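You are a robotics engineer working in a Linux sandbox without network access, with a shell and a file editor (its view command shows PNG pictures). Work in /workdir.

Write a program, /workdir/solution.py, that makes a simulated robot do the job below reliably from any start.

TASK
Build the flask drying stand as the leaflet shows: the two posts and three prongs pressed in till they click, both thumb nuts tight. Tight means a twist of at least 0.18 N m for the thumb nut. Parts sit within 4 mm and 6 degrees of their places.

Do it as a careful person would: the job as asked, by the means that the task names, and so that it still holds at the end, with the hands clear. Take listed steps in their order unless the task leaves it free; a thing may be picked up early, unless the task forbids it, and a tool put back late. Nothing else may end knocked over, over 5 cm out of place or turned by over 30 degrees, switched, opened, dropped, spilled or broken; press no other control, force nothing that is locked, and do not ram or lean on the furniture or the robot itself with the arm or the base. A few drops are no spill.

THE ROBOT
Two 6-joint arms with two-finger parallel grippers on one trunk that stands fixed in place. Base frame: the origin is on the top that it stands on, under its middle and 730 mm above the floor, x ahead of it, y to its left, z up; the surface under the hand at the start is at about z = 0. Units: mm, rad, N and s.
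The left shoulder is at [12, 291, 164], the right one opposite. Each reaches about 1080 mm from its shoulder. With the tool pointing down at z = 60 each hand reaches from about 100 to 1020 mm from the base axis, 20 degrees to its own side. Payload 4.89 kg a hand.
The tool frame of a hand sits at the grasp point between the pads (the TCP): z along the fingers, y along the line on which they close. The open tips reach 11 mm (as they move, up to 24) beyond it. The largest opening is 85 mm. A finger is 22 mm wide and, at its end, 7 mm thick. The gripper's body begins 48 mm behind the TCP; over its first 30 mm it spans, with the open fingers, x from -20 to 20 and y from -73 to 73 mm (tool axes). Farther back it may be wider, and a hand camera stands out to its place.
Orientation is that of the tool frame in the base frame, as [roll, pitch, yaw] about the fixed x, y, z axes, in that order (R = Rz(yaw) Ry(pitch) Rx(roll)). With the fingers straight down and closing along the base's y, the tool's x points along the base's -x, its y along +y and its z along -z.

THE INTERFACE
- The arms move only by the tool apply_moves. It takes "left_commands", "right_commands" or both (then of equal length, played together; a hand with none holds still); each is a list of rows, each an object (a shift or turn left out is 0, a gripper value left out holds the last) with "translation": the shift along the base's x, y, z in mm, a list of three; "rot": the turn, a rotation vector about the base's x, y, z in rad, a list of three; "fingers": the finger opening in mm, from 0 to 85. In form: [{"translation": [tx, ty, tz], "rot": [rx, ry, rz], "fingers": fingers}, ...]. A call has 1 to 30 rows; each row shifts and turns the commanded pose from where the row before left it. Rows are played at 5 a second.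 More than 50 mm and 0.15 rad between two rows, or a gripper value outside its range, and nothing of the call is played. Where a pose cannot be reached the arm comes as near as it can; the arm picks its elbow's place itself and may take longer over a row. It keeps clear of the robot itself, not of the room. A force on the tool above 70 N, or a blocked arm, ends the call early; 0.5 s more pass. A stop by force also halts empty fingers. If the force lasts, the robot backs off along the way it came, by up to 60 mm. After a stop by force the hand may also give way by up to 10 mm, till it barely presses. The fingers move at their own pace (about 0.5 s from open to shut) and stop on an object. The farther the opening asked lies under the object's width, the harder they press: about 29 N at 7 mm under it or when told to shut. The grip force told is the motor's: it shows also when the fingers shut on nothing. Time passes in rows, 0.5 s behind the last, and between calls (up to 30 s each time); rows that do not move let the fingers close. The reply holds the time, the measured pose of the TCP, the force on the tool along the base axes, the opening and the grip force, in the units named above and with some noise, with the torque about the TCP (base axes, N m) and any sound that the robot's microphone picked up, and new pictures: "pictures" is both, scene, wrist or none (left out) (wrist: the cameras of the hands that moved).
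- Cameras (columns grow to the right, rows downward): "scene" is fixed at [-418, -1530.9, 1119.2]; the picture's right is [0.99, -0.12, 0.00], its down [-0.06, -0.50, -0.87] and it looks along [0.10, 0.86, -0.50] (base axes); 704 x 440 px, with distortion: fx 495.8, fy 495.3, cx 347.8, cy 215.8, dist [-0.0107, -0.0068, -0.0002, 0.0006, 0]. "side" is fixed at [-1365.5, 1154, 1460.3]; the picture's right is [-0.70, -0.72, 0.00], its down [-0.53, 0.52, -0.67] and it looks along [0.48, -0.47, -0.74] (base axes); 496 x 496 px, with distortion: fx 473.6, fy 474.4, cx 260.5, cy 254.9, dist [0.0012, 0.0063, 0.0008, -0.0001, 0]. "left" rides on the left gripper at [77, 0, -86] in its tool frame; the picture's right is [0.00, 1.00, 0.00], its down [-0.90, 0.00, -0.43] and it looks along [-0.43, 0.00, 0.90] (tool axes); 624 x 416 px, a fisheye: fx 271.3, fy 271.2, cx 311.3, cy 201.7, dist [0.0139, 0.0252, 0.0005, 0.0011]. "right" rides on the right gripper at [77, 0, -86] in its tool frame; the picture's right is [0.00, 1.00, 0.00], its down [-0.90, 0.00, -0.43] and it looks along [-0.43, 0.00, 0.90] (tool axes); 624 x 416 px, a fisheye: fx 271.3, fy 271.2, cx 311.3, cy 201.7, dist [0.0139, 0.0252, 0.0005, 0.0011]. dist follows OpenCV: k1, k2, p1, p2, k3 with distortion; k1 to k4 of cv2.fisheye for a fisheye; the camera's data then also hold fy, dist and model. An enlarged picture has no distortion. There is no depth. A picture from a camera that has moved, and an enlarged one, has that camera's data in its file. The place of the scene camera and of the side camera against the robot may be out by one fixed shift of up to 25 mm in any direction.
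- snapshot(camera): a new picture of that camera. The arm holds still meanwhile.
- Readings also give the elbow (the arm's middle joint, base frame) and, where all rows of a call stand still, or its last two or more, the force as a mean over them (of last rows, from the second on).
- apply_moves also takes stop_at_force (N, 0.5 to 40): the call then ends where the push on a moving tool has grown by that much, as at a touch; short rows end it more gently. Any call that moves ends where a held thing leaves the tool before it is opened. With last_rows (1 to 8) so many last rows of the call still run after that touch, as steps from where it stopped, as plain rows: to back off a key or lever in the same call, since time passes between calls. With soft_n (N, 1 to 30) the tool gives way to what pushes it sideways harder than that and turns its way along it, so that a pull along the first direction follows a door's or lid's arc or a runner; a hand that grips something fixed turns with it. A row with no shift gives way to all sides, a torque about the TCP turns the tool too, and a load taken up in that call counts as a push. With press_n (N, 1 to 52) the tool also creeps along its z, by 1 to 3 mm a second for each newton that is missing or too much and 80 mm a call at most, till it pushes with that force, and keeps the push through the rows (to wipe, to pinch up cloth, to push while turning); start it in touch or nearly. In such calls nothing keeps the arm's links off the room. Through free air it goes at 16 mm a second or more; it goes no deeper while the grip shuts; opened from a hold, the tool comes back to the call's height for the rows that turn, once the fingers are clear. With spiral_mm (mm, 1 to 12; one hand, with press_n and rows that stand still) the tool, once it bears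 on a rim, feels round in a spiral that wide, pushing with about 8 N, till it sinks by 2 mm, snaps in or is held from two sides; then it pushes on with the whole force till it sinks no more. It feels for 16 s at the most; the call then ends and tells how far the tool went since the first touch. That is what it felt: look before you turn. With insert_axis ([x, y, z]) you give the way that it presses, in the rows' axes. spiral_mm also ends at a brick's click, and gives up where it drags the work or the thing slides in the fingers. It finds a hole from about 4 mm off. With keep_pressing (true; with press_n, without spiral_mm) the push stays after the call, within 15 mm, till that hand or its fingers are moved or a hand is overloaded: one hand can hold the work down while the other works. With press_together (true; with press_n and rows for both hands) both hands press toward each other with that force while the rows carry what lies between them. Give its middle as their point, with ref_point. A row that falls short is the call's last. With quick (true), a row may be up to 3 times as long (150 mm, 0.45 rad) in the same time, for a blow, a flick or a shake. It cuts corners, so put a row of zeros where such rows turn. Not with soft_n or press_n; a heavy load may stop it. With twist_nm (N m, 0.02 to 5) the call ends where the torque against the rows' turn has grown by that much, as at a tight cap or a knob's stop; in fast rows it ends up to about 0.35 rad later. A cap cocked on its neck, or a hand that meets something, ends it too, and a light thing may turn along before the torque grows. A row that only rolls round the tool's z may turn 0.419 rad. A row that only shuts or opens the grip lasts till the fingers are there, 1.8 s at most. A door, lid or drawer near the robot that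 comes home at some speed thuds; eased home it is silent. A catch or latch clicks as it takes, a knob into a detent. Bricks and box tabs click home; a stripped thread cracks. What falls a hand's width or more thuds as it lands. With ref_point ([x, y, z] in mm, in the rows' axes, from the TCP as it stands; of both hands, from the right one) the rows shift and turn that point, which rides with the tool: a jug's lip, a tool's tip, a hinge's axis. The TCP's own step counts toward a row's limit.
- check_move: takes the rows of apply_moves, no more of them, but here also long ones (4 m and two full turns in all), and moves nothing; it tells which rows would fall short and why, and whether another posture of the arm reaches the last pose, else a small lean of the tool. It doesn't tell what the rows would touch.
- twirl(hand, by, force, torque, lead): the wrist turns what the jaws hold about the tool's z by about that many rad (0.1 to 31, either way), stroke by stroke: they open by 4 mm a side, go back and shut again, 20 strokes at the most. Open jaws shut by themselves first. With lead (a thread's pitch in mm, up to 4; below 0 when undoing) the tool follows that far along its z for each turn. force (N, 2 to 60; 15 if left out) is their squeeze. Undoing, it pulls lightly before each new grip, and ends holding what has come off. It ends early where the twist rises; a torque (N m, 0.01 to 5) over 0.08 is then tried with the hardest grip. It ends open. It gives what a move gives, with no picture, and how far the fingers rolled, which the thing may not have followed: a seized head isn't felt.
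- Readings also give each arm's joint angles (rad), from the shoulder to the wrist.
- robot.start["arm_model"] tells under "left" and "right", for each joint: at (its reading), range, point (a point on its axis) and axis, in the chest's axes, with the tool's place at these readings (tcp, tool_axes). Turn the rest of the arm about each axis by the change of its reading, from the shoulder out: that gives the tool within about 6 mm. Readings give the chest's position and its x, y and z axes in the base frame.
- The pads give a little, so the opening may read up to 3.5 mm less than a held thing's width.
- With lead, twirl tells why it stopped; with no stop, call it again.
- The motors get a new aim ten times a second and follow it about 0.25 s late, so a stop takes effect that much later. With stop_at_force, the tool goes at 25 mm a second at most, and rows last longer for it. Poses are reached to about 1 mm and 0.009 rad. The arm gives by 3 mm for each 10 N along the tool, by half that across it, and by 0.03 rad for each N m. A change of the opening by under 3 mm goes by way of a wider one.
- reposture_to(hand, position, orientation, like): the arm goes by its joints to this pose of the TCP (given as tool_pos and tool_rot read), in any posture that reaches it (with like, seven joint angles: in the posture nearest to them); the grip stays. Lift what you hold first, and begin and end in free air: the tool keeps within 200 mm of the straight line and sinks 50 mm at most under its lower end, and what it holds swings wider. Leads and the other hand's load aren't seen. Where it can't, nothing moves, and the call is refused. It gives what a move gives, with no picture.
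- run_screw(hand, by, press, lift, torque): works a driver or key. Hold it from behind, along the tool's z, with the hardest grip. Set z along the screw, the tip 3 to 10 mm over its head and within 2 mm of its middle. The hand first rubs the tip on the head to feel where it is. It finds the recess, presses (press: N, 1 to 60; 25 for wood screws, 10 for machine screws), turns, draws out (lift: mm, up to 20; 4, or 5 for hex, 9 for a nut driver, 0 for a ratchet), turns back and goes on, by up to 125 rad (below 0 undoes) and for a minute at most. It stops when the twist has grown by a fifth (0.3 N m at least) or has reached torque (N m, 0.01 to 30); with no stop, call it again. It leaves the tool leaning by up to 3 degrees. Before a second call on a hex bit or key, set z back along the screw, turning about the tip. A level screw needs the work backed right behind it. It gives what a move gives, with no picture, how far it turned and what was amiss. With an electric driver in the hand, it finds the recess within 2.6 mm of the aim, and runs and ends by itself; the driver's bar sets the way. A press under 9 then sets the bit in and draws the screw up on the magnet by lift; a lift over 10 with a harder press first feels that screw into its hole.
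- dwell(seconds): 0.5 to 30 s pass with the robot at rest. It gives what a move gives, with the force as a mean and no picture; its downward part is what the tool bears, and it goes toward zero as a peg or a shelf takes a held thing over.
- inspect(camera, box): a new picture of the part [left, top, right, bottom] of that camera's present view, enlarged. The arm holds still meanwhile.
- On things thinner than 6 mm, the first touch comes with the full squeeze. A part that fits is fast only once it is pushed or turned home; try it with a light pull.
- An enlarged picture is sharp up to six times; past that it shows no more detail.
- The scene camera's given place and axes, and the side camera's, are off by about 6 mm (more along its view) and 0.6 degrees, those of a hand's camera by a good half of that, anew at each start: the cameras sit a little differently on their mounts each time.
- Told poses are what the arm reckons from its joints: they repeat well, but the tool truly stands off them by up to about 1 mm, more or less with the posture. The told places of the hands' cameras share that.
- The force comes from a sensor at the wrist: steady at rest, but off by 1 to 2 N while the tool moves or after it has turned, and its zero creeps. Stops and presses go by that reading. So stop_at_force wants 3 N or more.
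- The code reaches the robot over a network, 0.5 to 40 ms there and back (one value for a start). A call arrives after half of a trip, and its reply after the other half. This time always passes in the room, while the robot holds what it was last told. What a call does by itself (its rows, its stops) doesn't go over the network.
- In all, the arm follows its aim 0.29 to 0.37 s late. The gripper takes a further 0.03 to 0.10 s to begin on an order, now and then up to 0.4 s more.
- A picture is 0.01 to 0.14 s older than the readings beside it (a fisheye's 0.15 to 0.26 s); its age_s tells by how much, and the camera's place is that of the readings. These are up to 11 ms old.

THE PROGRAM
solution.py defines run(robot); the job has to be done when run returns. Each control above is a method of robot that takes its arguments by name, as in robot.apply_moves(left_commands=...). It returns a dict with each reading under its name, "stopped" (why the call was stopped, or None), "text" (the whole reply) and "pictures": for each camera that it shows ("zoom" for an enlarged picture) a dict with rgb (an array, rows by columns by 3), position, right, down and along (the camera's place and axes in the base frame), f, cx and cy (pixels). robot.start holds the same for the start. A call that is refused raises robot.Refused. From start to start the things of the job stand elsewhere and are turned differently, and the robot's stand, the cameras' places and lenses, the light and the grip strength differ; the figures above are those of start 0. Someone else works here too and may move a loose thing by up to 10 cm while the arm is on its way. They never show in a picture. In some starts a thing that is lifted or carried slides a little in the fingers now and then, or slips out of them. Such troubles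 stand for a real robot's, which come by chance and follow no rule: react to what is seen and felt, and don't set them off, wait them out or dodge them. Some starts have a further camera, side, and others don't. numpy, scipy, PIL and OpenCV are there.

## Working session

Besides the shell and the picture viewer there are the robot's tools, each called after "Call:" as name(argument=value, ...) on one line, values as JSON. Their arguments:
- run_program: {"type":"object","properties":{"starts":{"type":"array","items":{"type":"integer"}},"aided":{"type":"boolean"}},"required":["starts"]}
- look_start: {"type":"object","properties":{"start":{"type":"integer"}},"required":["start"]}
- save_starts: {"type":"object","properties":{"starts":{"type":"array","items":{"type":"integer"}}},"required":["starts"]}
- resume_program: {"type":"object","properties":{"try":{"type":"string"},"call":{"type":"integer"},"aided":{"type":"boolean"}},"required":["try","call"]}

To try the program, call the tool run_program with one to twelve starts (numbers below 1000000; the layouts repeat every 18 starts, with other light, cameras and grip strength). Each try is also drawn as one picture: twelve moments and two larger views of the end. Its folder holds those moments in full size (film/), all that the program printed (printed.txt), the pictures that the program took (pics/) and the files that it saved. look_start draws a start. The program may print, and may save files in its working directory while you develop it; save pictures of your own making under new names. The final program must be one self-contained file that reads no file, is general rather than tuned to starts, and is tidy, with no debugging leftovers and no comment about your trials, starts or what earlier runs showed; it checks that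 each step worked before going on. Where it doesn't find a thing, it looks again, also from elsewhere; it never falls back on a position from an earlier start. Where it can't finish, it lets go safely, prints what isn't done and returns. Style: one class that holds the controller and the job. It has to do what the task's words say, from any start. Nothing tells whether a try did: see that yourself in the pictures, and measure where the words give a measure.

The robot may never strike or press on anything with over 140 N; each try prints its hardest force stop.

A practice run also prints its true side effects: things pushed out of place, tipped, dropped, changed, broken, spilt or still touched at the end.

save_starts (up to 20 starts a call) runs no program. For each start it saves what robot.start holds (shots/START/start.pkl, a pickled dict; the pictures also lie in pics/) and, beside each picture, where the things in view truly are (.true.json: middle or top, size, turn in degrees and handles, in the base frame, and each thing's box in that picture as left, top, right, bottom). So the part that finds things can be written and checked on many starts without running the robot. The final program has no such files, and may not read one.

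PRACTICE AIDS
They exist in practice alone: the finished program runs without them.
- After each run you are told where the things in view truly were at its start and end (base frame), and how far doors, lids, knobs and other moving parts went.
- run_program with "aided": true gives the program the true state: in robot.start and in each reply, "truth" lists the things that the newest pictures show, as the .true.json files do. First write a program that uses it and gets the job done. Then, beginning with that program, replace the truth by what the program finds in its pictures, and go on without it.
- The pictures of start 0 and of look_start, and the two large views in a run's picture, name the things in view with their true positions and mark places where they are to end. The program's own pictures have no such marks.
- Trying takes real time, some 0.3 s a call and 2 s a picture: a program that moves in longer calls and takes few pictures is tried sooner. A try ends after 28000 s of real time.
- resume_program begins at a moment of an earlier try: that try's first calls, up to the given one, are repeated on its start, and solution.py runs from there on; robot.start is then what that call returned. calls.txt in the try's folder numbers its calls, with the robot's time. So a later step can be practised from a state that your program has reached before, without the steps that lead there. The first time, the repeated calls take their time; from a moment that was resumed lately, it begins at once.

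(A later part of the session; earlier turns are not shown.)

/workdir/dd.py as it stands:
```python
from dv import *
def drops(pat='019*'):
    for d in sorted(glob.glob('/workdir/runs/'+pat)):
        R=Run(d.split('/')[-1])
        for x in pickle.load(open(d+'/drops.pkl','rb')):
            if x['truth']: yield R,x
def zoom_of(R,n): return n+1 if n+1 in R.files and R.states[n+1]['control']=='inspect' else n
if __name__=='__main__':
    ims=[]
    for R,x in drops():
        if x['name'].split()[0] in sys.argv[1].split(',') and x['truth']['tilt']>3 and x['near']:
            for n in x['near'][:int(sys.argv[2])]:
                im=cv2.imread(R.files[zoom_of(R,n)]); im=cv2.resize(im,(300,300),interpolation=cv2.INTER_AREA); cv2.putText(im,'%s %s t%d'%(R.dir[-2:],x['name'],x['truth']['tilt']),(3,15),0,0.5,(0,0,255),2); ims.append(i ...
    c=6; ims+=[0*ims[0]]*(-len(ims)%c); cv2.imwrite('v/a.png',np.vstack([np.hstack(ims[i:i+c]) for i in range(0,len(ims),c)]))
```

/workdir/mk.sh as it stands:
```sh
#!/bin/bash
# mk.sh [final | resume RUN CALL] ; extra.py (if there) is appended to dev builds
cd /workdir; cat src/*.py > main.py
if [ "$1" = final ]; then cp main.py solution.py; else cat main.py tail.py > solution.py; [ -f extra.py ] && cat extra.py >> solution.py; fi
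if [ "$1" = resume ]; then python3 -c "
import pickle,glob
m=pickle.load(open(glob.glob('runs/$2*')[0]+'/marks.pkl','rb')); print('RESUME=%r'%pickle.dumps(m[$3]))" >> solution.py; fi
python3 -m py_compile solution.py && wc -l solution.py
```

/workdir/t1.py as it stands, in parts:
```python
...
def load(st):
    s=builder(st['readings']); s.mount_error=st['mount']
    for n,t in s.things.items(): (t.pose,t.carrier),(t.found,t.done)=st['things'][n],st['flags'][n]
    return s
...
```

```bash
cd /workdir && cat src/g_job.py; cat tail.py extra.py
```

```text
    # ------------------------------------------------------------ handling

    def holds(self, hand, thing):
        return -4.5 < self.gap(hand) - thing.kind.width < 2.5

    def lower(self, hand, depth, force, pace=2.0):
        """Goes straight down till the tool has gone that deep or meets that force; tells whether it met it."""
        count = int(np.clip(np.ceil(depth / pace), 1, 30))
        rows = [row((0, 0, -depth / count))] * count
        return bool(self.call('apply_moves', **{hand + '_commands': rows}, stop_at_force=force)['stopped'])

    def lift(self, hand, height):
        self.must(self.move(hand, shift(z=height) @ self.tool(hand), speed=0.4))

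    def press(self, hand, force, **options):
        if self.tool(hand)[2, 2] > -0.998:
            options['insert_axis'] = [0, 0, -1]
        self.call('apply_moves', **{hand + '_commands': [row()] * 5}, press_n=force, **options)

    def align(self, hand, pose, point=(0, 0, 0)):
        """Goes to a pose such that this point of the tool frame is as close to its place as the arm's steps allow."""
        self.must(self.move(hand, pose, rest=2, speed=0.6))
        for _ in range(3):
            twist = np.round(rotation_between(self.tool(hand), pose) / (1.15 * TURN_STEP)) * TURN_STEP
            turned = shift(*self.tool(hand)[:3, 3]) @ turn(*twist) @ shift(*-self.tool(hand)[:3, 3]) @ self.tool(hand)
            travel = np.round((carry(pose, point) - carry(turned, point)) / (1.1 * SHIFT_STEP)) * SHIFT_STEP
            if not (travel[:2].any() or abs(travel[2]) > 1.5 or twist.any()):
                break
            self.must(self.call('apply_moves', **{hand + '_commands': [row(travel, twist), row(), row()]})['stopped'])

    def pick(self, thing, seat):
        """Grips a thing such that it can go onto this seat; tells whether there was a way."""
        for _ in range(4):
            for hand in HANDS:
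                self.rise(hand)
            self.find(thing)
            stance = self.plan(thing, seat)
            if stance is None:
                return False
            hand, planned = stance.hand, self.pose_of(thing)
            self.follow(stance.ways)
            self.set_gap(hand, thing.kind.width + OPENING)
            if self.is_there(hand, thing, stance.grip, planned):
                self.must(self.move(hand, self.pose_of(thing) @ inverse(planned) @ stance.above, rest=2, speed=0.6))
                if self.is_there(hand, thing, stance.grip, planned):
                    self.grasp(hand, thing, self.pose_of(thing) @ stance.grip, stance.above[2, 3] - stance.contact[2, 3])
                    return True
        raise RuntimeError(f'the {thing.name} is not where it was seen')

    def is_there(self, hand, thing, grip, planned):
        """Looks whether a thing still lies as planned, with room for the hand round it."""
        view = self.snapshot(hand)
        if not self.track(thing, view):
            gone = thing.carrier == 'holder' and not self.track(self.things['holder'], view)
            self.lose(self.things['holder'] if gone else thing)
            return False
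        self.watch(view, self.things.get(thing.carrier, thing))
        pose = self.pose_of(thing)
        if thing.kind.turns > 4 and abs(pose[2, 2]) > 0.9:
            self.put(thing, shift(*(pose - planned)[:3, 3]) @ planned, thing.carrier)
        off = length(carry(self.pose_of(thing), thing.kind.corners) - carry(planned, thing.kind.corners)).max()
        return off < 15 and self.taking(hand, thing, grip) is not None

    def grasp(self, hand, thing, contact, hover):
        """Comes down round a thing, grips it and, unless it is on its seat already, lifts it clear."""
        seated, aside = thing.carrier == 'base', self.way_out(thing)
        self.align(hand, shift(z=hover) @ contact)
        if self.lower(hand, self.tool(hand)[2, 3] - contact[2, 3], 7, pace=4):
            self.lift(hand, hover)
            raise RuntimeError(f'the fingers met something on the way down to the {thing.name}')
        self.set_gap(hand, 0)
        if not self.holds(hand, thing):
            self.set_gap(hand, thing.kind.width + OPENING)
            self.lift(hand, hover)
            raise RuntimeError(f'the fingers did not close on the {thing.name}')
        self.put(thing, self.pose_of(thing), hand)
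        thing.pose[1, 3] -= carry(thing.pose, thing.kind.spots[0])[1]
        if not seated:
            if aside[:3, 3].any():
                self.must(self.move(hand, shift(z=2) @ aside @ self.tool(hand), speed=0.3))
            self.lift(hand, hover)
            self.rise(hand)

    def measure_in_hand(self, hand, thing, view):
        """Measures how a thing sits between the pads, also if it has slid or swivelled; tells whether it shows there."""
        if not self.holds(hand, thing):
            raise RuntimeError(f'the {thing.name} has left the fingers')
        pose, pads = self.pose_of(thing), self.tool(hand) @ shift(z=18)
        guesses = [shift(z=-slide) @ pose for slide in (0, 7, 14, 21, 28)]
        guesses += [pads @ turn(y=way * angle) @ inverse(pads) @ pose for angle in (0.1, 0.2, 0.3, 0.45, 0.6) for way in (-1, 1)]
        least, quality = 0.55, 0.0
        for guess in guesses:
            fit = self.fit(thing, [view], guess, HELD, frame=self.tool(hand))
            if fit.quality > least:
                self.put(thing, fit.pose, hand)
            quality = max(quality, fit.quality)
            least = max(0.7, quality + 0.1)
            if quality > 0.8:
                break
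        return quality > 0.48

    def measure_base(self, hand, view):
        """Measures the base afresh, from beside the present pose if the held thing hides too much of it."""
        base, here = self.things['base'], self.tool(hand)
        for aside in (None, shift(y=85), shift(y=-85), shift(x=-90), shift(x=90)):
            if aside is not None:
                if self.slack(hand, straight(here, here @ aside)).min() < 0:
                    continue
                self.must(self.move(hand, here @ aside, rest=2))
                view = self.snapshot(hand)
            found = self.share_in_sight(base, view) > 0.3 and self.track(base, view)
            if aside is not None:
                self.must(self.move(hand, here))
            if found:
                return
        self.lose(base)
        raise RuntimeError('the base is not where it was seen')

    def carry_to(self, hand, thing, seat):
        """Carries the held thing to high above a seat; gives the stance for setting it down, or None if there is none."""
        stances = self.settings(hand, thing, inverse(thing.pose), seat, self.joints(hand)[5])
        return next((stance for stance in stances[:4] if self.reach(hand, stance.postures)), None)

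    def bring(self, hand, thing):
        """Brings the held part to just above its seat; tells whether it is held such that this could be done."""
        base, seat = self.things['base'], SEATS[thing.name]
        for _ in range(3):
            stance = self.carry_to(hand, thing, base.pose @ seat)
            if stance is None:
                return False
            view = self.snapshot(hand)
            if not self.measure_in_hand(hand, thing, view):
                return False
            self.measure_base(hand, view)
            contact = base.pose @ seat @ stance.spin @ inverse(thing.pose)
            if length((contact - stance.contact)[:3, 3]) < 35 and length(rotation_between(contact, stance.contact)) < 0.1:
                break
        else:
            raise RuntimeError(f'the {thing.name} and its seat keep moving')
        for height in (12, 6):
            above = shift(z=thing.kind.lead_in + height) @ base.pose @ seat @ stance.spin
            self.align(hand, above @ inverse(thing.pose), thing.pose[:3, 3])
            if height > 6:
                view = self.snapshot(hand)
                self.measure_in_hand(hand, thing, view)
                if self.share_in_sight(base, view) > 0.3:
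                    self.track(base, view)
        return True

    def insert(self, hand, thing):
        """Lowers the held thing onto its seat, feeling for the way in if it catches, and presses it home."""
        seat = self.things['base'].pose @ SEATS[thing.name]
        level = seat[2, 3] + THREAD * (thing.kind is KINDS['nut'])
        before = self.catches

        def missing():
            return self.pose_of(thing)[2, 3] - level

        def home():
            return self.catches > before if thing.name in IN_HOLDER else missing() < 2.5

        self.lower(hand, missing() + 3, 4.5)
        self.press(hand, thing.kind.push)
        if not home():
            self.press(hand, max(8, thing.kind.push), spiral_mm=4)
            self.lower(hand, missing() + 3, 4.5)
            self.press(hand, thing.kind.push)
        if not (self.holds(hand, thing) and home()):
            self.lift(hand, thing.kind.lead_in + 12 - missing())
            raise RuntimeError(f'the {thing.name} did not go home')
        yaw, step = rotation_between(seat, self.pose_of(thing))[2], 2 * np.pi / thing.kind.turns
        self.put(thing, seat @ turn(z=round(yaw / step) * step), 'base')

    def let_go(self, hand, thing):
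        self.set_gap(hand, thing.kind.width + OPENING)
        top = carry(self.pose_of(thing), thing.kind.corners)[:, 2].max()
        self.lift(hand, max(20, top + 10 - self.lowest(self.tool(hand), self.gap(hand))))

    def shift_aside(self, thing):
        """Puts a thing down on a free place of the table, where it can be gripped better."""
        for place in self.free_places(thing):
            if thing.carrier in HANDS or self.pick(thing, place):
                hand = thing.carrier
                stance = self.carry_to(hand, thing, place)
                if stance:
                    self.must(self.move(hand, shift(z=110) @ stance.contact))
                    self.lower(hand, 113, 4.5, pace=4)
                    self.put(thing, place @ stance.spin)
                    self.let_go(hand, thing)
                    return
        raise RuntimeError(f'found no way to handle the {thing.name}')

    # ------------------------------------------------------------ the thumb nuts

    def roll(self, hand, angle, before=(), pace=0.4, sink=0.0, **options):
        """Plays these rows, then turns the hand clockwise seen from above; gives the stop and the torque at rest."""
        count = max(1, int(np.ceil(abs(angle) / pace)))
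        rows = [*before, *[row((0, 0, -sink / count), (0, 0, -angle / count))] * count, row(), row(), row()]
        reply = self.call('apply_moves', **{hand + '_commands': rows}, **options)
        return reply['stopped'], reply[hand + '_wrist_torque'][2]

    def room_to_roll(self, hand, nut, way, most=STROKE):
        """How far the hand can roll this way round the nut."""
        angle = 0.0
        while angle < most and self.slack(hand, self.tool(hand) @ turn(z=way * (angle + 0.25)), nut.name)[0] > -2:
            angle += 0.2
        return angle

    def twist_home(self, hand, nut, idle):
        """Twists a gripped nut on in small steps and opens; tells whether it has borne the twist of a tight nut."""
        room, torque = self.room_to_roll(hand, nut, 1, 1.6), idle
        while room > 0.05 and torque - idle < TWIST_AIM - 0.02:
            angle = min(room, np.clip((TWIST_AIM - torque + idle) / 0.6, 0.06, 0.3))
            stopped, torque = self.roll(hand, angle, pace=0.08)
            self.must(stopped)
            room -= angle
        return torque - self.roll(hand, 0, [{'fingers': nut.kind.width + 10}])[1] > TIGHT

    def tighten(self, hand, nut):
        """Runs the gripped nut down its stud stroke by stroke and twists it tight; ends with the fingers open."""
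        place = carry(self.pose_of(nut), [0, 0, finger_reach(nut.kind.width) + 5])
        stopped, _ = self.roll(hand, self.room_to_roll(hand, nut, 1), twist_nm=0.15)
        for _ in range(40):
            self.must(self.roll(hand, -self.room_to_roll(hand, nut, -1), [{'fingers': nut.kind.width + 10}])[0])
            mend = np.round((place - self.tool(hand)[:3, 3]) / (1.1 * SHIFT_STEP)) * SHIFT_STEP
            grip = [row(mend), row(), {'fingers': 0}]
            if stopped:
                idle = self.readings[hand + '_wrist_torque'][2]
                self.must(self.roll(hand, 0, grip, sink=SHIFT_STEP)[0])
                if self.holds(hand, nut) and self.twist_home(hand, nut, idle):
                    return
                stopped = None
            else:
                stopped, _ = self.roll(hand, self.room_to_roll(hand, nut, 1), grip, sink=SHIFT_STEP, twist_nm=0.15)
            if self.gap(hand) < nut.kind.width - 4.5:
                self.lose(nut)
                raise RuntimeError(f'the {nut.name} is off its stud')
        raise RuntimeError(f'the {nut.name} did not come tight')

    # ------------------------------------------------------------ the job

    def push_home(self, thing):
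        """Presses on top of a part with the shut finger tips; tells whether it stands as low as it should."""
        first, pose = self.hand_at_work(), self.pose_of(thing)
        top = carry(pose, [0, 0, thing.kind.corners[:, 2].max() + finger_reach(0)])
        self.rise(first)
        yaw = np.arctan2(-self.tool(first)[1, 0], -self.tool(first)[0, 0])
        for hand, spin in product((first, other_hand(first)), (0, 1, -1, 2, -2, 3)):
            contact = shift(*top) @ turn(z=yaw + spin) @ DOWN
            postures = joints_for(hand, straight(contact, shift(z=max(20, 232 - top[2])) @ contact))
            if self.rooms(hand, postures, 0, handled=thing.name).min() > 0 and self.reach(hand, postures):
                self.set_gap(hand, 0)
                self.align(hand, shift(z=10) @ contact)
                self.lower(hand, 13, 4.5)
                self.press(hand, 12)
                height = self.tool(hand)[2, 3] - top[2]
                self.lift(hand, 20)
                self.set_gap(hand, thing.kind.width + OPENING)
                return abs(height) < 3
        raise RuntimeError(f'found no way to press on the {thing.name}')

    def mend_catches(self):
        """Presses the pegs home again while a catch that was heard to pop out has not snapped back in."""
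        pegs = [name for name in IN_HOLDER if self.things[name].carrier == 'base']
        for name in reversed(pegs):
            if self.catches < len(pegs):
                cap = self.things[name.replace('post', 'nut')]
                self.push_home(cap if cap.carrier == 'base' else self.things[name])
        return True

    def sits(self, hand, thing):
        """Looks whether a part that has been let go sits on its seat."""
        self.rise(hand)
        view = self.snapshot(hand)
        if self.share_in_sight(self.things['base'], view) > 0.3:
            self.refit(self.things['base'], view)
        pose = self.pose_of(thing)
        fit = self.fit(thing, [self.enlarge(view, self.outline(thing, pose))], pose, [2, 2, 2, 0.02, 0.02, 0.02])
        return fit.quality > 0.5 and length((fit.pose - pose)[:3, 3]) < 4

    def install(self, thing):
        """One go at a part: takes it, brings it to its seat, fixes it there and looks; tells whether it is in."""
        base, seat = self.things['base'], SEATS[thing.name]
        self.find(base)
        if thing.carrier not in HANDS and not self.pick(thing, base.pose @ seat):
            self.shift_aside(thing)
            return False
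        hand = thing.carrier
        if length((self.pose_of(thing) - base.pose @ seat)[:3, 3]) > 10 and not self.bring(hand, thing):
            self.shift_aside(thing)
            return False
        self.insert(hand, thing)
        if thing.kind is KINDS['nut']:
            self.tighten(hand, thing)
        self.let_go(hand, thing)
        if thing.kind is KINDS['nut'] and not self.push_home(thing):
            raise RuntimeError(f'the {thing.name} is not down on the shelf')
        if not self.sits(hand, thing):
            self.lose(thing)
            raise RuntimeError(f'the {thing.name} does not show on its seat')
        thing.done = True
        return True

    def recover(self):
        """Notes what has left the fingers; opens empty hands and takes them up."""
        for hand in HANDS:
            thing = self.held_by(hand)
            if thing and not self.holds(hand, thing):
                self.lose(thing)
            if self.held_by(hand) is None:
                if self.readings[hand + '_finger_force'] > 2:
                    self.set_gap(hand, min(85, self.gap(hand) + OPENING))
                self.rise(hand)

    def persist(self, step, *arguments):
        """Tries a step, with a fresh start after each setback; tells whether it has worked."""
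        for _ in range(ATTEMPTS):
            try:
                self.recover()
                if step(*arguments):
                    return True
            except (RuntimeError, self.robot.Refused) as setback:
                print(f'Setback: {setback}')
        return False

    def stand_back(self):
        """Puts down what a hand still holds, and takes both arms clear of the stand."""
        for hand in HANDS:
            if self.held_by(hand):
                self.shift_aside(self.held_by(hand))
        hand = self.hand_at_work()
        self.rise(hand)
        any(self.reach(hand, [parked]) for parked in PARKINGS[3::4])
        return True

    def look_round(self):
        """Finds the things on the table and calibrates both hand cameras."""
        for hand in HANDS:
            self.must(self.move(hand, shift(z=430 - self.tool(hand)[2, 3]) @ self.tool(hand)))
        self.search(*[self.things[name] for name in NAMES[:3]])
        for hand in sorted(set(HANDS) - self.calibrated, key=lambda hand: hand != self.hand_at_work()):
            self.calibrate(hand)
        self.search(*self.things.values())
        return True

    def build(self):
        if self.persist(self.look_round):
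            for name in SEATS:
                if not (self.persist(self.install, self.things[name]) and self.persist(self.mend_catches)):
                    break
        self.persist(self.stand_back)
        left = [name for name in SEATS if not self.things[name].done]
        print('Not done: ' + ', '.join(left) if left else 'The stand is built.')


def run(robot):
    StandBuilder(robot).build()


# ======== development tracing
import pickle, time, copy, traceback
_TN={'leaflet':'drying stand leaflet','base':'drying stand base','holder':'peg holder','grid':'draining grid','shelf':'slotted shelf','cup':'brush cup','nut':'thumb nut','post':'square post','prong':'flask prong'}
np.set_printoptions(suppress=True,precision=2,linewidth=250)
class Traced(StandBuilder):
    def __init__(s,robot):
        s.log=open('log.txt','w'); s.n=0; s.depth=0; s.states={}; s.truth=[]; s.marks={}
        super().__init__(robot)
    def say(s,*a): print(' '*s.depth+' '.join(str(x) for x in a),file=s.log,flush=True)
    def state(s):
        return dict(readings={a:b for a,b in s.readings.items() if a not in('pictures','arm_model','text')},things={n:(None if t.pose is None else t.pose.copy(),t.carrier) for n,t in s.things.items()},flags={n:(t.found,t.done) for n,t in s.things.items()},catches=s.catches,mount=copy.deepcopy(s.mount_error),colour=dict(s.table_colour))
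    def call(s,control,**k):
        if control in('snapshot','inspect'): s.states[s.n+1]=dict(s.state(),control=control,args=k)
        try: r=super().call(control,**k)
        except Exception as e:
            s.say('#REFUSED',control,e); raise
        s.n+=1
        h=k.get('hand') or k.get('camera') or ('left' if 'left_commands' in k else 'right' if 'right_commands' in k else s.hand_at_work())
        if control in('snapshot','inspect'):
            s.states[s.n]['truth']=r.get('truth')
            s.say('#%d'%s.n,control,h,k.get('box',''),('HEARD '+r['heard']) if r.get('heard') else '')
            if control=='snapshot' and r.get('truth'): s.truth=r['truth']
        else:
            o={a:b for a,b in k.items() if not a.endswith('commands') and a!='hand'}; rows=k.get(h+'_commands',[])
            s.say('#%d'%s.n,'t%.0f'%r['t'],control if control!='apply_moves' else 'mv%d'%len(rows),h[0],o or '',r[h+'_tool_pos'],'F',r[h+'_ft_force'],'Tz',r[h+'_wrist_torque'][2],'g',r[h+'_finger_gap'],('STOP '+r['stopped'][:110]) if r['stopped'] else '',('HEARD '+r['heard']) if r.get('heard') else '',*[l[:150] for l in r['text'].split('\n') if 'since the first touch' in l])
        return r
    def err(s,thing):
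        if not s.known(thing): return 'unknown'
        P=s.pose_of(thing); c=carry(P,thing.kind.middle); out='at %s yaw %.1f tilt %.1f'%(c.round(1),np.degrees(np.arctan2(P[1,0],P[0,0])),np.degrees(np.arccos(np.clip(P[2,2],-1,1))))
        tr=[t for t in s.truth if t['name']==_TN[thing.name.split()[0]]]
        if tr:
            t=min(tr,key=lambda t:length(c-t['centre'])); out+=' | TRUE d %s yaw %s tilt %s'%((c-t['centre']).round(1),t['yaw'],t.get('tilt'))
        return out
def _wrap(name):
    f=getattr(StandBuilder,name)
    def g(s,*a,**k):
        th=[x for x in a if hasattr(x,'kind')]; t0=time.process_time()
        quiet=name in('fit','plan','candidates','twist_home','room_to_roll')
        if name=='install': s.marks[s.n]=s.state()
        if not quiet: s.say('>',name,*[x.name for x in th],*[x for x in a if isinstance(x,(str,int))]); s.depth+=1
        try: r=f(s,*a,**k)
        except Exception as e:
            if not quiet: s.depth-=1
            s.say('< EXC',name,repr(e)[:200]); raise
        if not quiet: s.depth-=1
        if name=='fit': s.say('fit',th[0].name,'q %.2f seen %.2f'%(r.quality,r.seen),'moved',(r.pose-a[2])[:3,3],(1000*rotation_between(a[2],r.pose)).round(0),('mount %s'%r.mount) if 'mount' in k else '')
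        elif name=='candidates':
            if len(a)<3 or a[2]!=12 or r[0][0]<0.75: s.say('cand',th[0].name,a[2:],[(round(x[0],2),*x[1][:2,3].round().tolist()) for x in r[:3]])
        elif name=='plan': s.say('plan',th[0].name,r and (r.hand,r.contact[:3,3].round(),'tilt %.0f'%np.degrees(np.arccos(min(1,-r.contact[2,2]))),'cost %.1f'%r.cost),'%.1fs'%(time.process_time()-t0))
        elif name in('track','spot','measure_in_hand'): s.say('<',name,r,s.err(th[0]),('inhand %s pitch %.1f'%(th[0].pose[:3,3],np.degrees(np.arctan2(th[0].pose[0,2],-th[0].pose[2,2])))) if th[0].carrier in HANDS else '')
        elif r is not None and not r: s.say('<',name,r)
        return r
    setattr(Traced,name,g)
for _n in 'fit plan candidates track spot measure_in_hand calibrate pick grasp bring insert tighten twist_home push_home install shift_aside measure_base sits lose stand_back'.split():
    if hasattr(StandBuilder,_n): _wrap(_n)
RESUME=None
def run(robot):
    s=Traced(robot)
    try:
        if RESUME:
            st=pickle.loads(RESUME); s.mount_error=st['mount']; s.table_colour=st['colour']; s.calibrated=set(HANDS); s.catches=st['catches']
            for n,t in s.things.items(): (t.pose,t.carrier),(t.found,t.done)=st['things'][n],st['flags'][n]
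            s.look_round=lambda:True; _i=s.install; s.install=lambda t:t.done or _i(t)
        s.build()
    except Exception: s.say(traceback.format_exc()); print(traceback.format_exc()[-600:])
    finally: pickle.dump(s.states,open('states.pkl','wb')); pickle.dump(s.marks,open('marks.pkl','wb'))


# ======== deliberate drops
class Dropper(Traced):
    drop_in=None; armed=None
    def grasp(s,hand,thing,*a):
        s.armed=s.when(thing); return super().grasp(hand,thing,*a)
    def call(s,control,**k):
        if control=='apply_moves':
            hand='left' if 'left_commands' in k else 'right'; rows=k[hand+'_commands']; th=s.held_by(hand)
            if th and s.armed is not None:
                n=max(0,int(s.armed/0.2))
                if n<len(rows):
                    rows=[dict(r) for r in rows[:n+4]]; rows[n]['fingers']=th.kind.width+7; s.armed=None; s.say('TEST DROP',th.name,'row',n)
                    super().call(control,**{hand+'_commands':rows+[row()]})
                    r=dict(super().call(control,**{hand+'_commands':[{'fingers':0}]*2})); r['stopped']='test drop'; return r
                s.armed-=0.2*len(rows)+0.5
        return super().call(control,**k)
class Collect(Dropper):
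    def when(s,thing): return s.rng.uniform(0.8,4.6)
    def build(s):
        s.rng=np.random.default_rng(int(abs(s.readings['left_tool_pos'][0])*1000)); s.drops=[]
        s.persist(s.look_round); base=s.things['base']
        for name in ['cup','nut 1','post 1','prong 3','grid','post 2','prong 2','nut 2','shelf','prong 1']:
            th=s.things[name]; s.say('DROPPING',name)
            try:
                s.recover(); seat=base.pose@SEATS[name]
                if not s.pick(th,seat):
                    seat=s.free_places(th)[0]
                    if not s.pick(th,seat): continue
                s.carry_to(th.carrier,th,seat)
                for i in range(30): s.must(s.play(th.carrier,[s.tool(th.carrier)],rest=8))
            except RuntimeError as e: s.say('exc',e)
            try:
                s.recover()
                if th.found: continue
                ns=[]; tr=None
                for i,(hand,joints) in enumerate(s.lookouts([th])):
                    if i>5 or (tr and i>1): break
                    if s.reach(hand,[joints]):
                        s.snapshot(hand); ns.append(s.n)
                        others=[carry(s.pose_of(t),t.kind.middle) for t in s.things.values() if t is not th and t.kind is th.kind and s.known(t)]+[d['truth']['centre'] for d in s.drops if d['name'].split()[0]==name.split()[0] and d['truth']]
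                        c=[t for t in s.truth if t['name']==_TN[name.split()[0]] and all(length(np.array(o)-t['centre'])>8 for o in others)]
                        tr=min(c,key=lambda t:length(t['centre']-th.pose[:3,3])) if c else tr
                near=[]
                if tr:
                    c=np.array(tr['centre']); r=max(tr['size'])/2+8
                    for hand in sorted(HANDS,key=lambda h:h!=s.hand_at_work()):
                        for joints in s.views_over(hand,c,[235])[::3]:
                            if len(near)<3 and s.reach(hand,[joints]):
                                v=s.snapshot(hand); near.append(s.n); s.enlarge(v,c+points([-r,r],[-r,r],[0])*0.85)
                s.drops.append(dict(name=name,truth=tr,far=ns,near=near,last=th.pose.copy())); print(name,tr and (tr['centre'],'tilt',tr['tilt'],'off %.0f'%length((tr['centre']-th.pose[:3,3])[:2])))
                pickle.dump(s.drops,open('drops.pkl','wb'))
                th.pose=None; th.carrier=None
            except RuntimeError as e: s.say('exc2',e); th.pose=None; th.carrier=None
Traced=Collect
```

```bash
cd /workdir && cat d5.py dv.py lg.sh fk.py; ./mk.sh >/dev/null; (time python3 d5.py post,prong > d5a.txt 2>&1) 2>&1 | grep real & (python3 d5.py grid,shelf > d5b.txt 2>&1); wait; cat d5a.txt d5b.txt
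```

```text
# offline test of glimpse + resting_pose on the drop data
from dd import *
from multiprocessing import Pool
def tilt(P): return np.degrees(np.arccos(np.clip(P[2,2],-1,1)))
ALL=[(R,x) for R,x in drops() if x['truth']['centre'][2]>0 and x['name'].split()[0] in sys.argv[1].split(',') and x['near']]
def one(i):
    R,x=ALL[i]; tr=x['truth']; out=[]; t0=time.time(); guess=None
    others=[np.array(y['truth']['centre']) for r,y in ALL if r is R and y['near'][0]<x['near'][0] and y['name'][:3]==x['name'][:3]]
    for n in x['far']+x['near'][:1]:
        s,v=R.at(n); th=s.things[x['name']]; g=s.glimpse(th,v,others)
        e=None if g is None else length(carry(g,th.kind.middle)-tr['centre']); out.append('-' if g is None else '%.0f'%e)
        if guess is None and g is not None and e<45: guess=g
    t1=time.time(); msg='%s %s true t%d z%d | glimpse %s %.1fs'%(R.dir[-2:],x['name'],tr['tilt'],tr['centre'][2],' '.join(out),(t1-t0)/len(out))
    if guess is None: return msg+' NOT SEEN'
    views=[R.at(n)[1] for n in x['near']+x['far'][:1]]; zooms=[R.at(zoom_of(R,n))[1] for n in x['near']]+views[-1:]
    th.pose=guess; P=s.resting_pose(th,views,zooms)
    if P is None: return msg+' NO POSE'
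    d=carry(P,th.kind.middle)-tr['centre']; bad=length(d)>3 or abs(tilt(P)-tr['tilt'])>4
    return msg+' | d %s t%.0f %.1fs'%(d.round(1),tilt(P),time.time()-t1)+(' BAD' if bad else '')
if __name__=='__main__':
    with Pool(2) as p:
        for m in p.imap(one,range(len(ALL))): print(m,flush=True)
import pickle,glob,json,sys,re,time,os
os.environ['OMP_NUM_THREADS']='1'; os.environ['OPENBLAS_NUM_THREADS']='1'
import truth
exec(compile(''.join(open(f).read() for f in sorted(glob.glob('/workdir/src/*.py'))),'/workdir/main.py','exec'))
open('/workdir/main.py','w').write(''.join(open(f).read() for f in sorted(glob.glob('/workdir/src/*.py'))))
np.set_printoptions(suppress=True,precision=2,linewidth=200)
def surveys():
    for d in sorted(glob.glob('/workdir/runs/01[34]_*')):
        n=int(d.split('start')[1]); yield n,pickle.load(open(d+'/survey.pkl','rb'))
def builder(readings): return StandBuilder(SimpleNamespace(start=readings))
TN={'leaflet':'drying stand leaflet','base':'drying stand base','holder':'peg holder','grid':'draining grid','shelf':'slotted shelf','cup':'brush cup','nut':'thumb nut','post':'square post','prong':'flask prong'}
def yaw_of(T): return np.degrees(np.arctan2(T[1,0],T[0,0]))
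def draw(view,edges,pose,im=None,col=(255,0,255)):
    if im is None: im=np.clip(view.image*130,0,255).astype(np.uint8)[:,:,::-1].copy()
    for c,_ in edges:
        for u in project(view,outline_samples(view,carry(pose,c))[0]):
            if abs(u).max()<5000: cv2.circle(im,(int(u[0]*16),int(u[1]*16)),8,col,-1,cv2.LINE_AA,4)
    return im
class Run:
    def __init__(r,key):
        r.dir=sorted(glob.glob('/workdir/runs/%s*'%key))[0]; r.states=pickle.load(open(r.dir+'/states.pkl','rb'))
        fs=sorted([f for f in glob.glob(r.dir+'/pics/*.png') if not os.path.basename(f).startswith('000')],key=lambda f:int(os.path.basename(f).split('_')[0]))
        ks=[k for k in sorted(r.states) if 'truth' in r.states[k]]
        r.files=dict(zip(ks,fs))
    def pic(r,n):
        p=json.load(open(r.files[n][:-3]+'json')); p['rgb']=cv2.imread(r.files[n])[:,:,::-1].copy(); return p
    def at(r,n):
        st=r.states[n]; s=builder(st['readings'])
        for k,(p,c) in st['things'].items():
            if k in s.things: s.things[k].pose,s.things[k].carrier=p,c
        for k,t in s.things.items(): t.found=st["flags"][k][0] if "flags" in st else t.pose is not None
        s.mount_error=st['mount']; s.table_colour=dict(st['colour']); s.calibrated={h for h in HANDS if st['mount'][h].any()}
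        return s,s.view_from(st['args']['camera'],r.pic(n))
    def truth(r,n):
        return next(r.states[k]['truth'] for k in sorted(r.states,reverse=True) if k<=n and r.states[k]['control']=='snapshot')
def sheet(ims,cols,scale=1,out='/workdir/v/a.png'):
    H=max(i.shape[0] for i in ims); ims=[np.pad(i,((0,H-i.shape[0]),(0,624-i.shape[1]),(0,0))) for i in ims]
    ims+=[0*ims[0]]*(-len(ims)%cols)
    cv2.imwrite(out,cv2.resize(np.vstack([np.hstack(ims[i:i+cols]) for i in range(0,len(ims),cols)]),None,fx=scale,fy=scale,interpolation=cv2.INTER_AREA))
#!/bin/bash
# lg.sh run from to : compact log
f=$(ls -d /workdir/runs/$1*)/log.txt
sed -n "${2:-1},${3:-\$}p" $f | grep -v -E "^ *(> (search|park|track|spot|measure_in_hand|measure_base|let_go)|#[0-9]+ inspect)" | grep -v -E "^ *#[0-9]+ t[0-9]+ mv[0-9]+ [lr]  .* g [0-9.]+ *$" | sed -E 's/^ +//; s/stopped in row [0-9]+ \([a-z]+ hand\): //; s/the force on the tool changed by as much.{0,60}/touch/; s/ +/ /g; s/\[ /[/g' | cut -c1-${W:-210}
from p1 import *
class Fake:
    class Refused(Exception): pass
    def __init__(f,start): f.start={k:v for k,v in start.items() if k!='pictures'}; f.r=dict(f.start); f.rows=0
    def apply_moves(f,left_commands=None,right_commands=None,**k):
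        r=f.r=dict(f.r); r['stopped']=None
        for h,rows in(('left',left_commands),('right',right_commands)):
            if not rows: continue
            T=shift(*r[h+'_tool_pos']); T[:3,:3]=Rotation.from_euler('xyz',r[h+'_tool_rot']).as_matrix()
            for w in rows:
                f.rows+=1; T[:3,3]+=w.get('translation',0); T[:3,:3]=turn(*w.get('rot',[0,0,0]))[:3,:3]@T[:3,:3]
                if 'fingers' in w: r[h+'_finger_gap']=w['fingers']
            q=joints_for(h,T)[0]
            if not np.isfinite(q).all(): r['stopped']='unreachable'; continue
            r[h+'_tool_pos']=T[:3,3]; r[h+'_tool_rot']=Rotation.from_matrix(T[:3,:3]).as_euler('xyz'); r[h+'_joint angles']=np.insert(q,2,0)
        return r
HOLD={6:(425,-330,-95),11:(305,-446,-109),12:(290,-190,-90),5:(323,-235,-91)}
def fake(L):
    s=world(L); s.robot=Fake(s.readings)
    import glob
    for d in glob.glob('runs/016_start%d'%L):
        st=pickle.load(open(d+'/states.pkl','rb')); k=sorted(st)[30]; s.things['holder'].pose=st[k]['things']['holder'][0]
    for t in s.things.values(): t.found=t.pose is not None
    for h in HANDS: s.move(h,shift(z=430-s.tool(h)[2,3])@s.tool(h))
    return s
def play(s,L,verbose=True):
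    out=[]
    for h in HANDS:
        n=sum(s.reach(h,[q]) for q in s.views_over(h,s.things['base'].pose[:3,3],[235,370]))
        if n<5: out.append('calib %s %d'%(h,n))
    for name,seat in SEATS.items():
        th=s.things[name]; S=s.things['base'].pose@seat
        if th.pose is not None:
          for goal in [S]+s.free_places(th):
            p=s.plan(th,goal)
            if p: break
          if p is None: out.append(name+' NO PLAN')
          else:
            h=p.hand; s.follow(p.ways); tl=np.degrees(np.arccos(min(1,-p.contact[2,2])))
            if tl>1 or goal is not S or p.ways.gap<90 or p.grip[0,3]**2>100: out.append("%s %s t%.0f x%.0f gap%.0f%s"%(name,h[0],tl,p.grip[0,3],p.ways.gap,"" if goal is S else " aside"))
            s.set_gap(h,th.kind.width); s.move(h,p.contact); s.put(th,s.pose_of(th),h); s.move(h,p.above); s.rise(h)
            if not any(s.reach(h,q.postures) for q in s.settings(h,th,inverse(th.pose),goal,s.joints(h)[5])[:4]): out.append(name+' NO SET')
            s.set_gap(h,th.kind.width+OPENING)
        th.pose=seat; th.carrier='base'
    s.stand_back()
    return out
if __name__=='__main__':
  for L in range(int(sys.argv[1]),18,2):
    s=fake(L); t=time.time(); out=play(s,L)
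    print(L,out,'rows',s.robot.rows,'%.0fs'%(time.time()-t),s.joints('left')[:3],s.joints('right')[:3])
real	5m48.750s
36 post 1 true t0 z78 | glimpse 19 22 19 8.0s | d [ 0.3  0.8 -4.4] t0 3.5s BAD
36 prong 3 true t0 z70 | glimpse 94 182 93 6.7s NOT SEEN
36 post 2 true t0 z78 | glimpse 19 19 5 8.5s | d [-10.7  48.9   1.9] t1 3.4s BAD
36 prong 2 true t101 z19 | glimpse 212 89 2 7.1s | d [ 0.8  0.5 -0. ] t102 4.2s
36 prong 1 true t91 z7 | glimpse 26 25 409 7.1s NO POSE
37 post 1 true t0 z78 | glimpse 16 16 24 8.3s | d [-1.6  1.   4.1] t2 4.5s BAD
37 prong 3 true t0 z70 | glimpse 6 94 93 7.0s | d [0.4 0.4 2.5] t0 2.9s
37 post 2 true t0 z78 | glimpse 22 19 5 8.3s | d [-0.1 -0.   1.1] t1 2.4s
37 prong 2 true t101 z18 | glimpse 2 4 2 8.5s | d [ 0.  -0.  -0.9] t100 3.6s
37 prong 1 true t101 z18 | glimpse - 4 2 6.6s | d [1.  0.5 1.8] t102 5.2s
39 post 1 true t102 z18 | glimpse 27 239 104 8.4s NO POSE
39 prong 3 true t0 z70 | glimpse 7 6 6 6.9s | d [0.2 0.2 0.3] t0 2.4s
39 post 2 true t0 z78 | glimpse 19 19 20 4.8s | d [ 0.5 -0.2 -4.8] t0 2.6s BAD
39 prong 2 true t91 z7 | glimpse 12 2 2 4.3s | d [0.5 0.9 1. ] t90 2.2s
39 prong 1 true t0 z70 | glimpse 8 19 7 3.5s | d [0.5 0.5 0.4] t0 1.5s
40 post 1 true t90 z26 | glimpse 16 95 116 3.8s | d [-0.1  0.9  0.8] t92 2.3s
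40 prong 3 true t0 z70 | glimpse 6 8 93 3.6s | d [ 0.7 -0.9  1.3] t0 1.4s
40 post 2 true t0 z78 | glimpse 19 5 19 3.8s | d [-1.3  0.4 -0.5] t2 2.5s
40 prong 2 true t91 z7 | glimpse 28 1 12 3.6s | d [0.3 0.5 0.3] t90 2.4s
40 prong 1 true t0 z70 | glimpse 10 20 6 3.5s NO POSE
41 post 1 true t4 z78 | glimpse 19 20 19 3.9s | d [-10.6  -1.    1. ] t9 2.6s BAD
41 prong 3 true t0 z70 | glimpse 94 94 7 3.6s | d [0.  0.8 1.8] t0 1.5s
41 post 2 true t20 z81 | glimpse 271 15 21 4.1s | d [-0.3  0.4  0.3] t20 1.8s
41 prong 2 true t91 z31 | glimpse 1 2 2 3.7s | d [-0.4  0.7  2.2] t90 2.2s
41 prong 1 true t91 z31 | glimpse 73 71 72 3.7s NOT SEEN
42 post 1 true t90 z7 | glimpse 265 4 95 3.9s NO POSE
42 prong 3 true t0 z70 | glimpse 6 94 47 3.6s | d [0.1 0.5 2. ] t0 1.5s
42 post 2 true t0 z78 | glimpse 19 20 19 3.7s | d [-9.  -0.4  4.5] t10 2.3s BAD
42 prong 2 true t18 z74 | glimpse 17 73 78 3.5s | d [-0.3  0.1  2.5] t17 1.6s
42 prong 1 true t0 z70 | glimpse 6 6 7 3.8s | d [-0.4 -0.5  0.6] t0 1.7s
43 post 1 true t0 z97 | glimpse 116 281 101 4.2s NOT SEEN
43 prong 3 true t0 z70 | glimpse 6 6 18 3.7s | d [0.7 0.4 2.4] t0 1.4s
43 post 2 true t0 z78 | glimpse 22 22 19 4.2s | d [11.1  0.8  2.8] t12 1.8s BAD
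43 prong 2 true t91 z7 | glimpse 2 3 1 3.9s | d [0.5 0.5 1. ] t90 2.1s
43 prong 1 true t14 z96 | glimpse 11 10 10 3.9s NO POSE
45 post 1 true t0 z78 | glimpse 23 301 21 3.9s | d [-1.6  0.7 -0.5] t1 1.8s
45 prong 3 true t91 z7 | glimpse 3 2 13 3.7s | d [-0.6  1.2  0.4] t90 2.7s
45 post 2 true t102 z17 | glimpse 2 195 59 4.1s | d [50.7 50.3 63.6] t20 2.5s BAD
45 prong 2 true t91 z7 | glimpse 2 2 128 3.9s | d [-0.5  0.6  0.6] t90 2.2s
45 prong 1 true t0 z70 | glimpse 19 19 18 3.6s | d [-0.9  1.4 -0.4] t0 1.4s
36 grid true t0 z5 | glimpse 2 2 1 5.6s | d [-0.   0.8  0.4] t0 4.4s
36 shelf true t0 z5 | glimpse 3 2 2 5.2s | d [0.3 0.9 0.2] t0 5.2s
37 grid true t0 z29 | glimpse 6 2 7 4.9s | d [ 1.  -0.1  0.2] t0 3.6s
37 shelf true t0 z5 | glimpse 3 1 2 5.6s | d [-0.8  1.4  0.2] t0 5.0s
39 grid true t0 z5 | glimpse 1 1 1 4.9s | d [0.1 0.8 0.2] t0 3.4s
39 shelf true t0 z57 | glimpse 10 28 - 5.1s NO POSE
40 grid true t0 z5 | glimpse 1 1 1 5.0s | d [1.1 0.2 0.1] t0 2.6s
40 shelf true t0 z5 | glimpse 1 1 1 5.1s | d [-0.9  0.4 -0.2] t0 5.1s
41 grid true t0 z5 | glimpse 2 2 0 4.9s | d [ 0.3 -0.3  0.3] t0 4.4s
41 shelf true t0 z5 | glimpse 1 1 1 5.7s | d [ 0.8 -0.  -0.1] t0 5.3s
42 grid true t0 z5 | glimpse 2 0 2 4.8s | d [-0.3  0.8  0.5] t0 4.1s
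42 shelf true t0 z5 | glimpse 0 1 0 5.3s | d [ 0.2 -0.1  0.2] t0 5.5s
43 grid true t28 z45 | glimpse 6 21 4 5.1s | d [0.3 0.3 1. ] t29 4.1s
43 shelf true t14 z34 | glimpse 24 21 22 6.0s | d [ 1.8  0.2 -0.1] t14 3.8s
45 grid true t25 z40 | glimpse 10 10 12 4.7s | d [-1.   0.5  0.7] t26 4.3s
45 shelf true t0 z5 | glimpse 2 1 1 3.7s | d [-1.  -0.4 -0. ] t0 3.5s
```

```bash
cd /workdir && cat truth.py | head -30; cat p1.py; python3 - <<'E'
import json,glob
for L in range(18):
    seen={}
    for f in glob.glob('shots/%d/pics/*.true.json'%L):
        d=json.load(open(f)); d=d if isinstance(d,list) else d.get('things',d)
        for t in d:
            c=t.get('centre') or t.get('middle') or t.get('top')
            seen[(t['name'],round(c[0]),round(c[1]))]=t
    print(L,[(k[0][:6],k[1],k[2]) for k in seen if not any(w in k[0] for w in('thumb','post','prong','grid','shelf','cup','holder')) or 'napkin' in k[0]])
E
```

```text
import json,glob,pickle,sys
def things(s):
    out=[]
    for f in sorted(glob.glob(f'shots/{s}/pics/*.true.json')):
        for t in json.load(open(f))['things']:
            if not any(t['name']==o['name'] and t['centre']==o['centre'] for o in out): out.append(t)
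    return sorted(out,key=lambda t:t['name'])
if __name__=='__main__':
  for s in sys.argv[1:]:
    d=pickle.load(open(f'shots/{s}/start.pkl','rb'))
    print('==',s,d['left_tool_pos'],d['right_tool_pos'],d['chest position'],list(d['pictures']), d['pictures']['scene']['position'])
    for t in things(s): print('  ',t['name'],t['centre'],t['size'],t['yaw'], {k:v for k,v in t.items() if k not in('name','centre','size','yaw','box','foot_top_z','tilt')} or '')
from dv import *
def world(L,start=None):
    d=pickle.load(open(f'shots/{L}/start.pkl','rb')); s=builder(d); th=truth.things(L)
    nuts=[t for t in th if t['name']=='thumb nut']
    for name in NAMES[:8]:
        c=[t for t in th if t['name']==TN[name.split()[0]]]
        if name=='nut 2': c=c[1:]
        if not c and name=='holder':
            c=sorted([t for t in th if t['name']=='flask prong'],key=lambda t:-t['centre'][1])
        if c: s.things[name].pose=shift(*c[0]['centre'][:2])@turn(z=np.radians(c[0]['yaw']))
    return s
if __name__=='__main__':
  for L in range(int(sys.argv[1]),18,2):
    s=world(L); out=[]; t=time.time()
    for name,seat in SEATS.items():
        th=s.things[name]
        if th.pose is None: out.append(name+' ??'); s.things[name].pose=seat; th.carrier='base'; continue
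        p=s.plan(th,s.things['base'].pose@seat)
        out.append(name+' NONE' if p is None else '%s %s t%.0f x%.0f c%.1f'%(name[:2],p.hand[0],np.degrees(np.arccos(min(1,-p.contact[2,2]))),p.grip[0,3],p.cost))
        th.pose=seat; th.carrier='base'
    print(L,' | '.join(out),'%.0fs'%(time.time()-t))
0 [('drying', 350, 52), ('drying', 625, -36), ('bud va', 680, -430)]
1 [('drying', 353, 95), ('bud va', 680, -430), ('drying', 637, -6)]
2 [('drying', 279, -29), ('drying', 550, -32), ('bud va', 580, -530)]
3 [('drying', 169, 81), ('drying', 644, 79), ('bud va', 680, -430), ('paper ', 670, 510)]
4 [('drying', 229, 46), ('drying', 623, 79), ('bud va', 680, -430)]
5 [('drying', 265, 63), ('drying', 503, 97), ('bud va', 580, -430), ('paper ', 570, 510), ('napkin', 570, 510)]
6 [('drying', 255, 13), ('bud va', 680, -480), ('drying', 635, -108)]
7 [('drying', 364, 174), ('drying', 581, 117), ('bud va', 630, -380), ('paper ', 620, 560)]
8 [('drying', 264, 65), ('drying', 644, 69), ('bud va', 680, -430), ('paper ', 670, 510)]
9 [('drying', 336, 147), ('drying', 591, 159), ('bud va', 630, -380)]
10 [('drying', 352, 126), ('drying', 585, 35), ('bud va', 680, -430)]
11 [('drying', 272, -92), ('drying', 566, -191)]
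12 [('drying', 213, 85), ('drying', 503, 144), ('bud va', 530, -380)]
13 [('drying', 386, 80), ('drying', 653, 109), ('bud va', 680, -430), ('paper ', 670, 510)]
14 [('drying', 305, 68), ('drying', 583, 125), ('bud va', 680, -430)]
15 [('drying', 251, 156), ('drying', 635, 165), ('bud va', 680, -330)]
16 [('drying', 283, 16), ('bud va', 680, -530), ('drying', 611, -93)]
17 [('drying', 306, 105), ('drying', 634, 8), ('bud va', 680, -430)]
```

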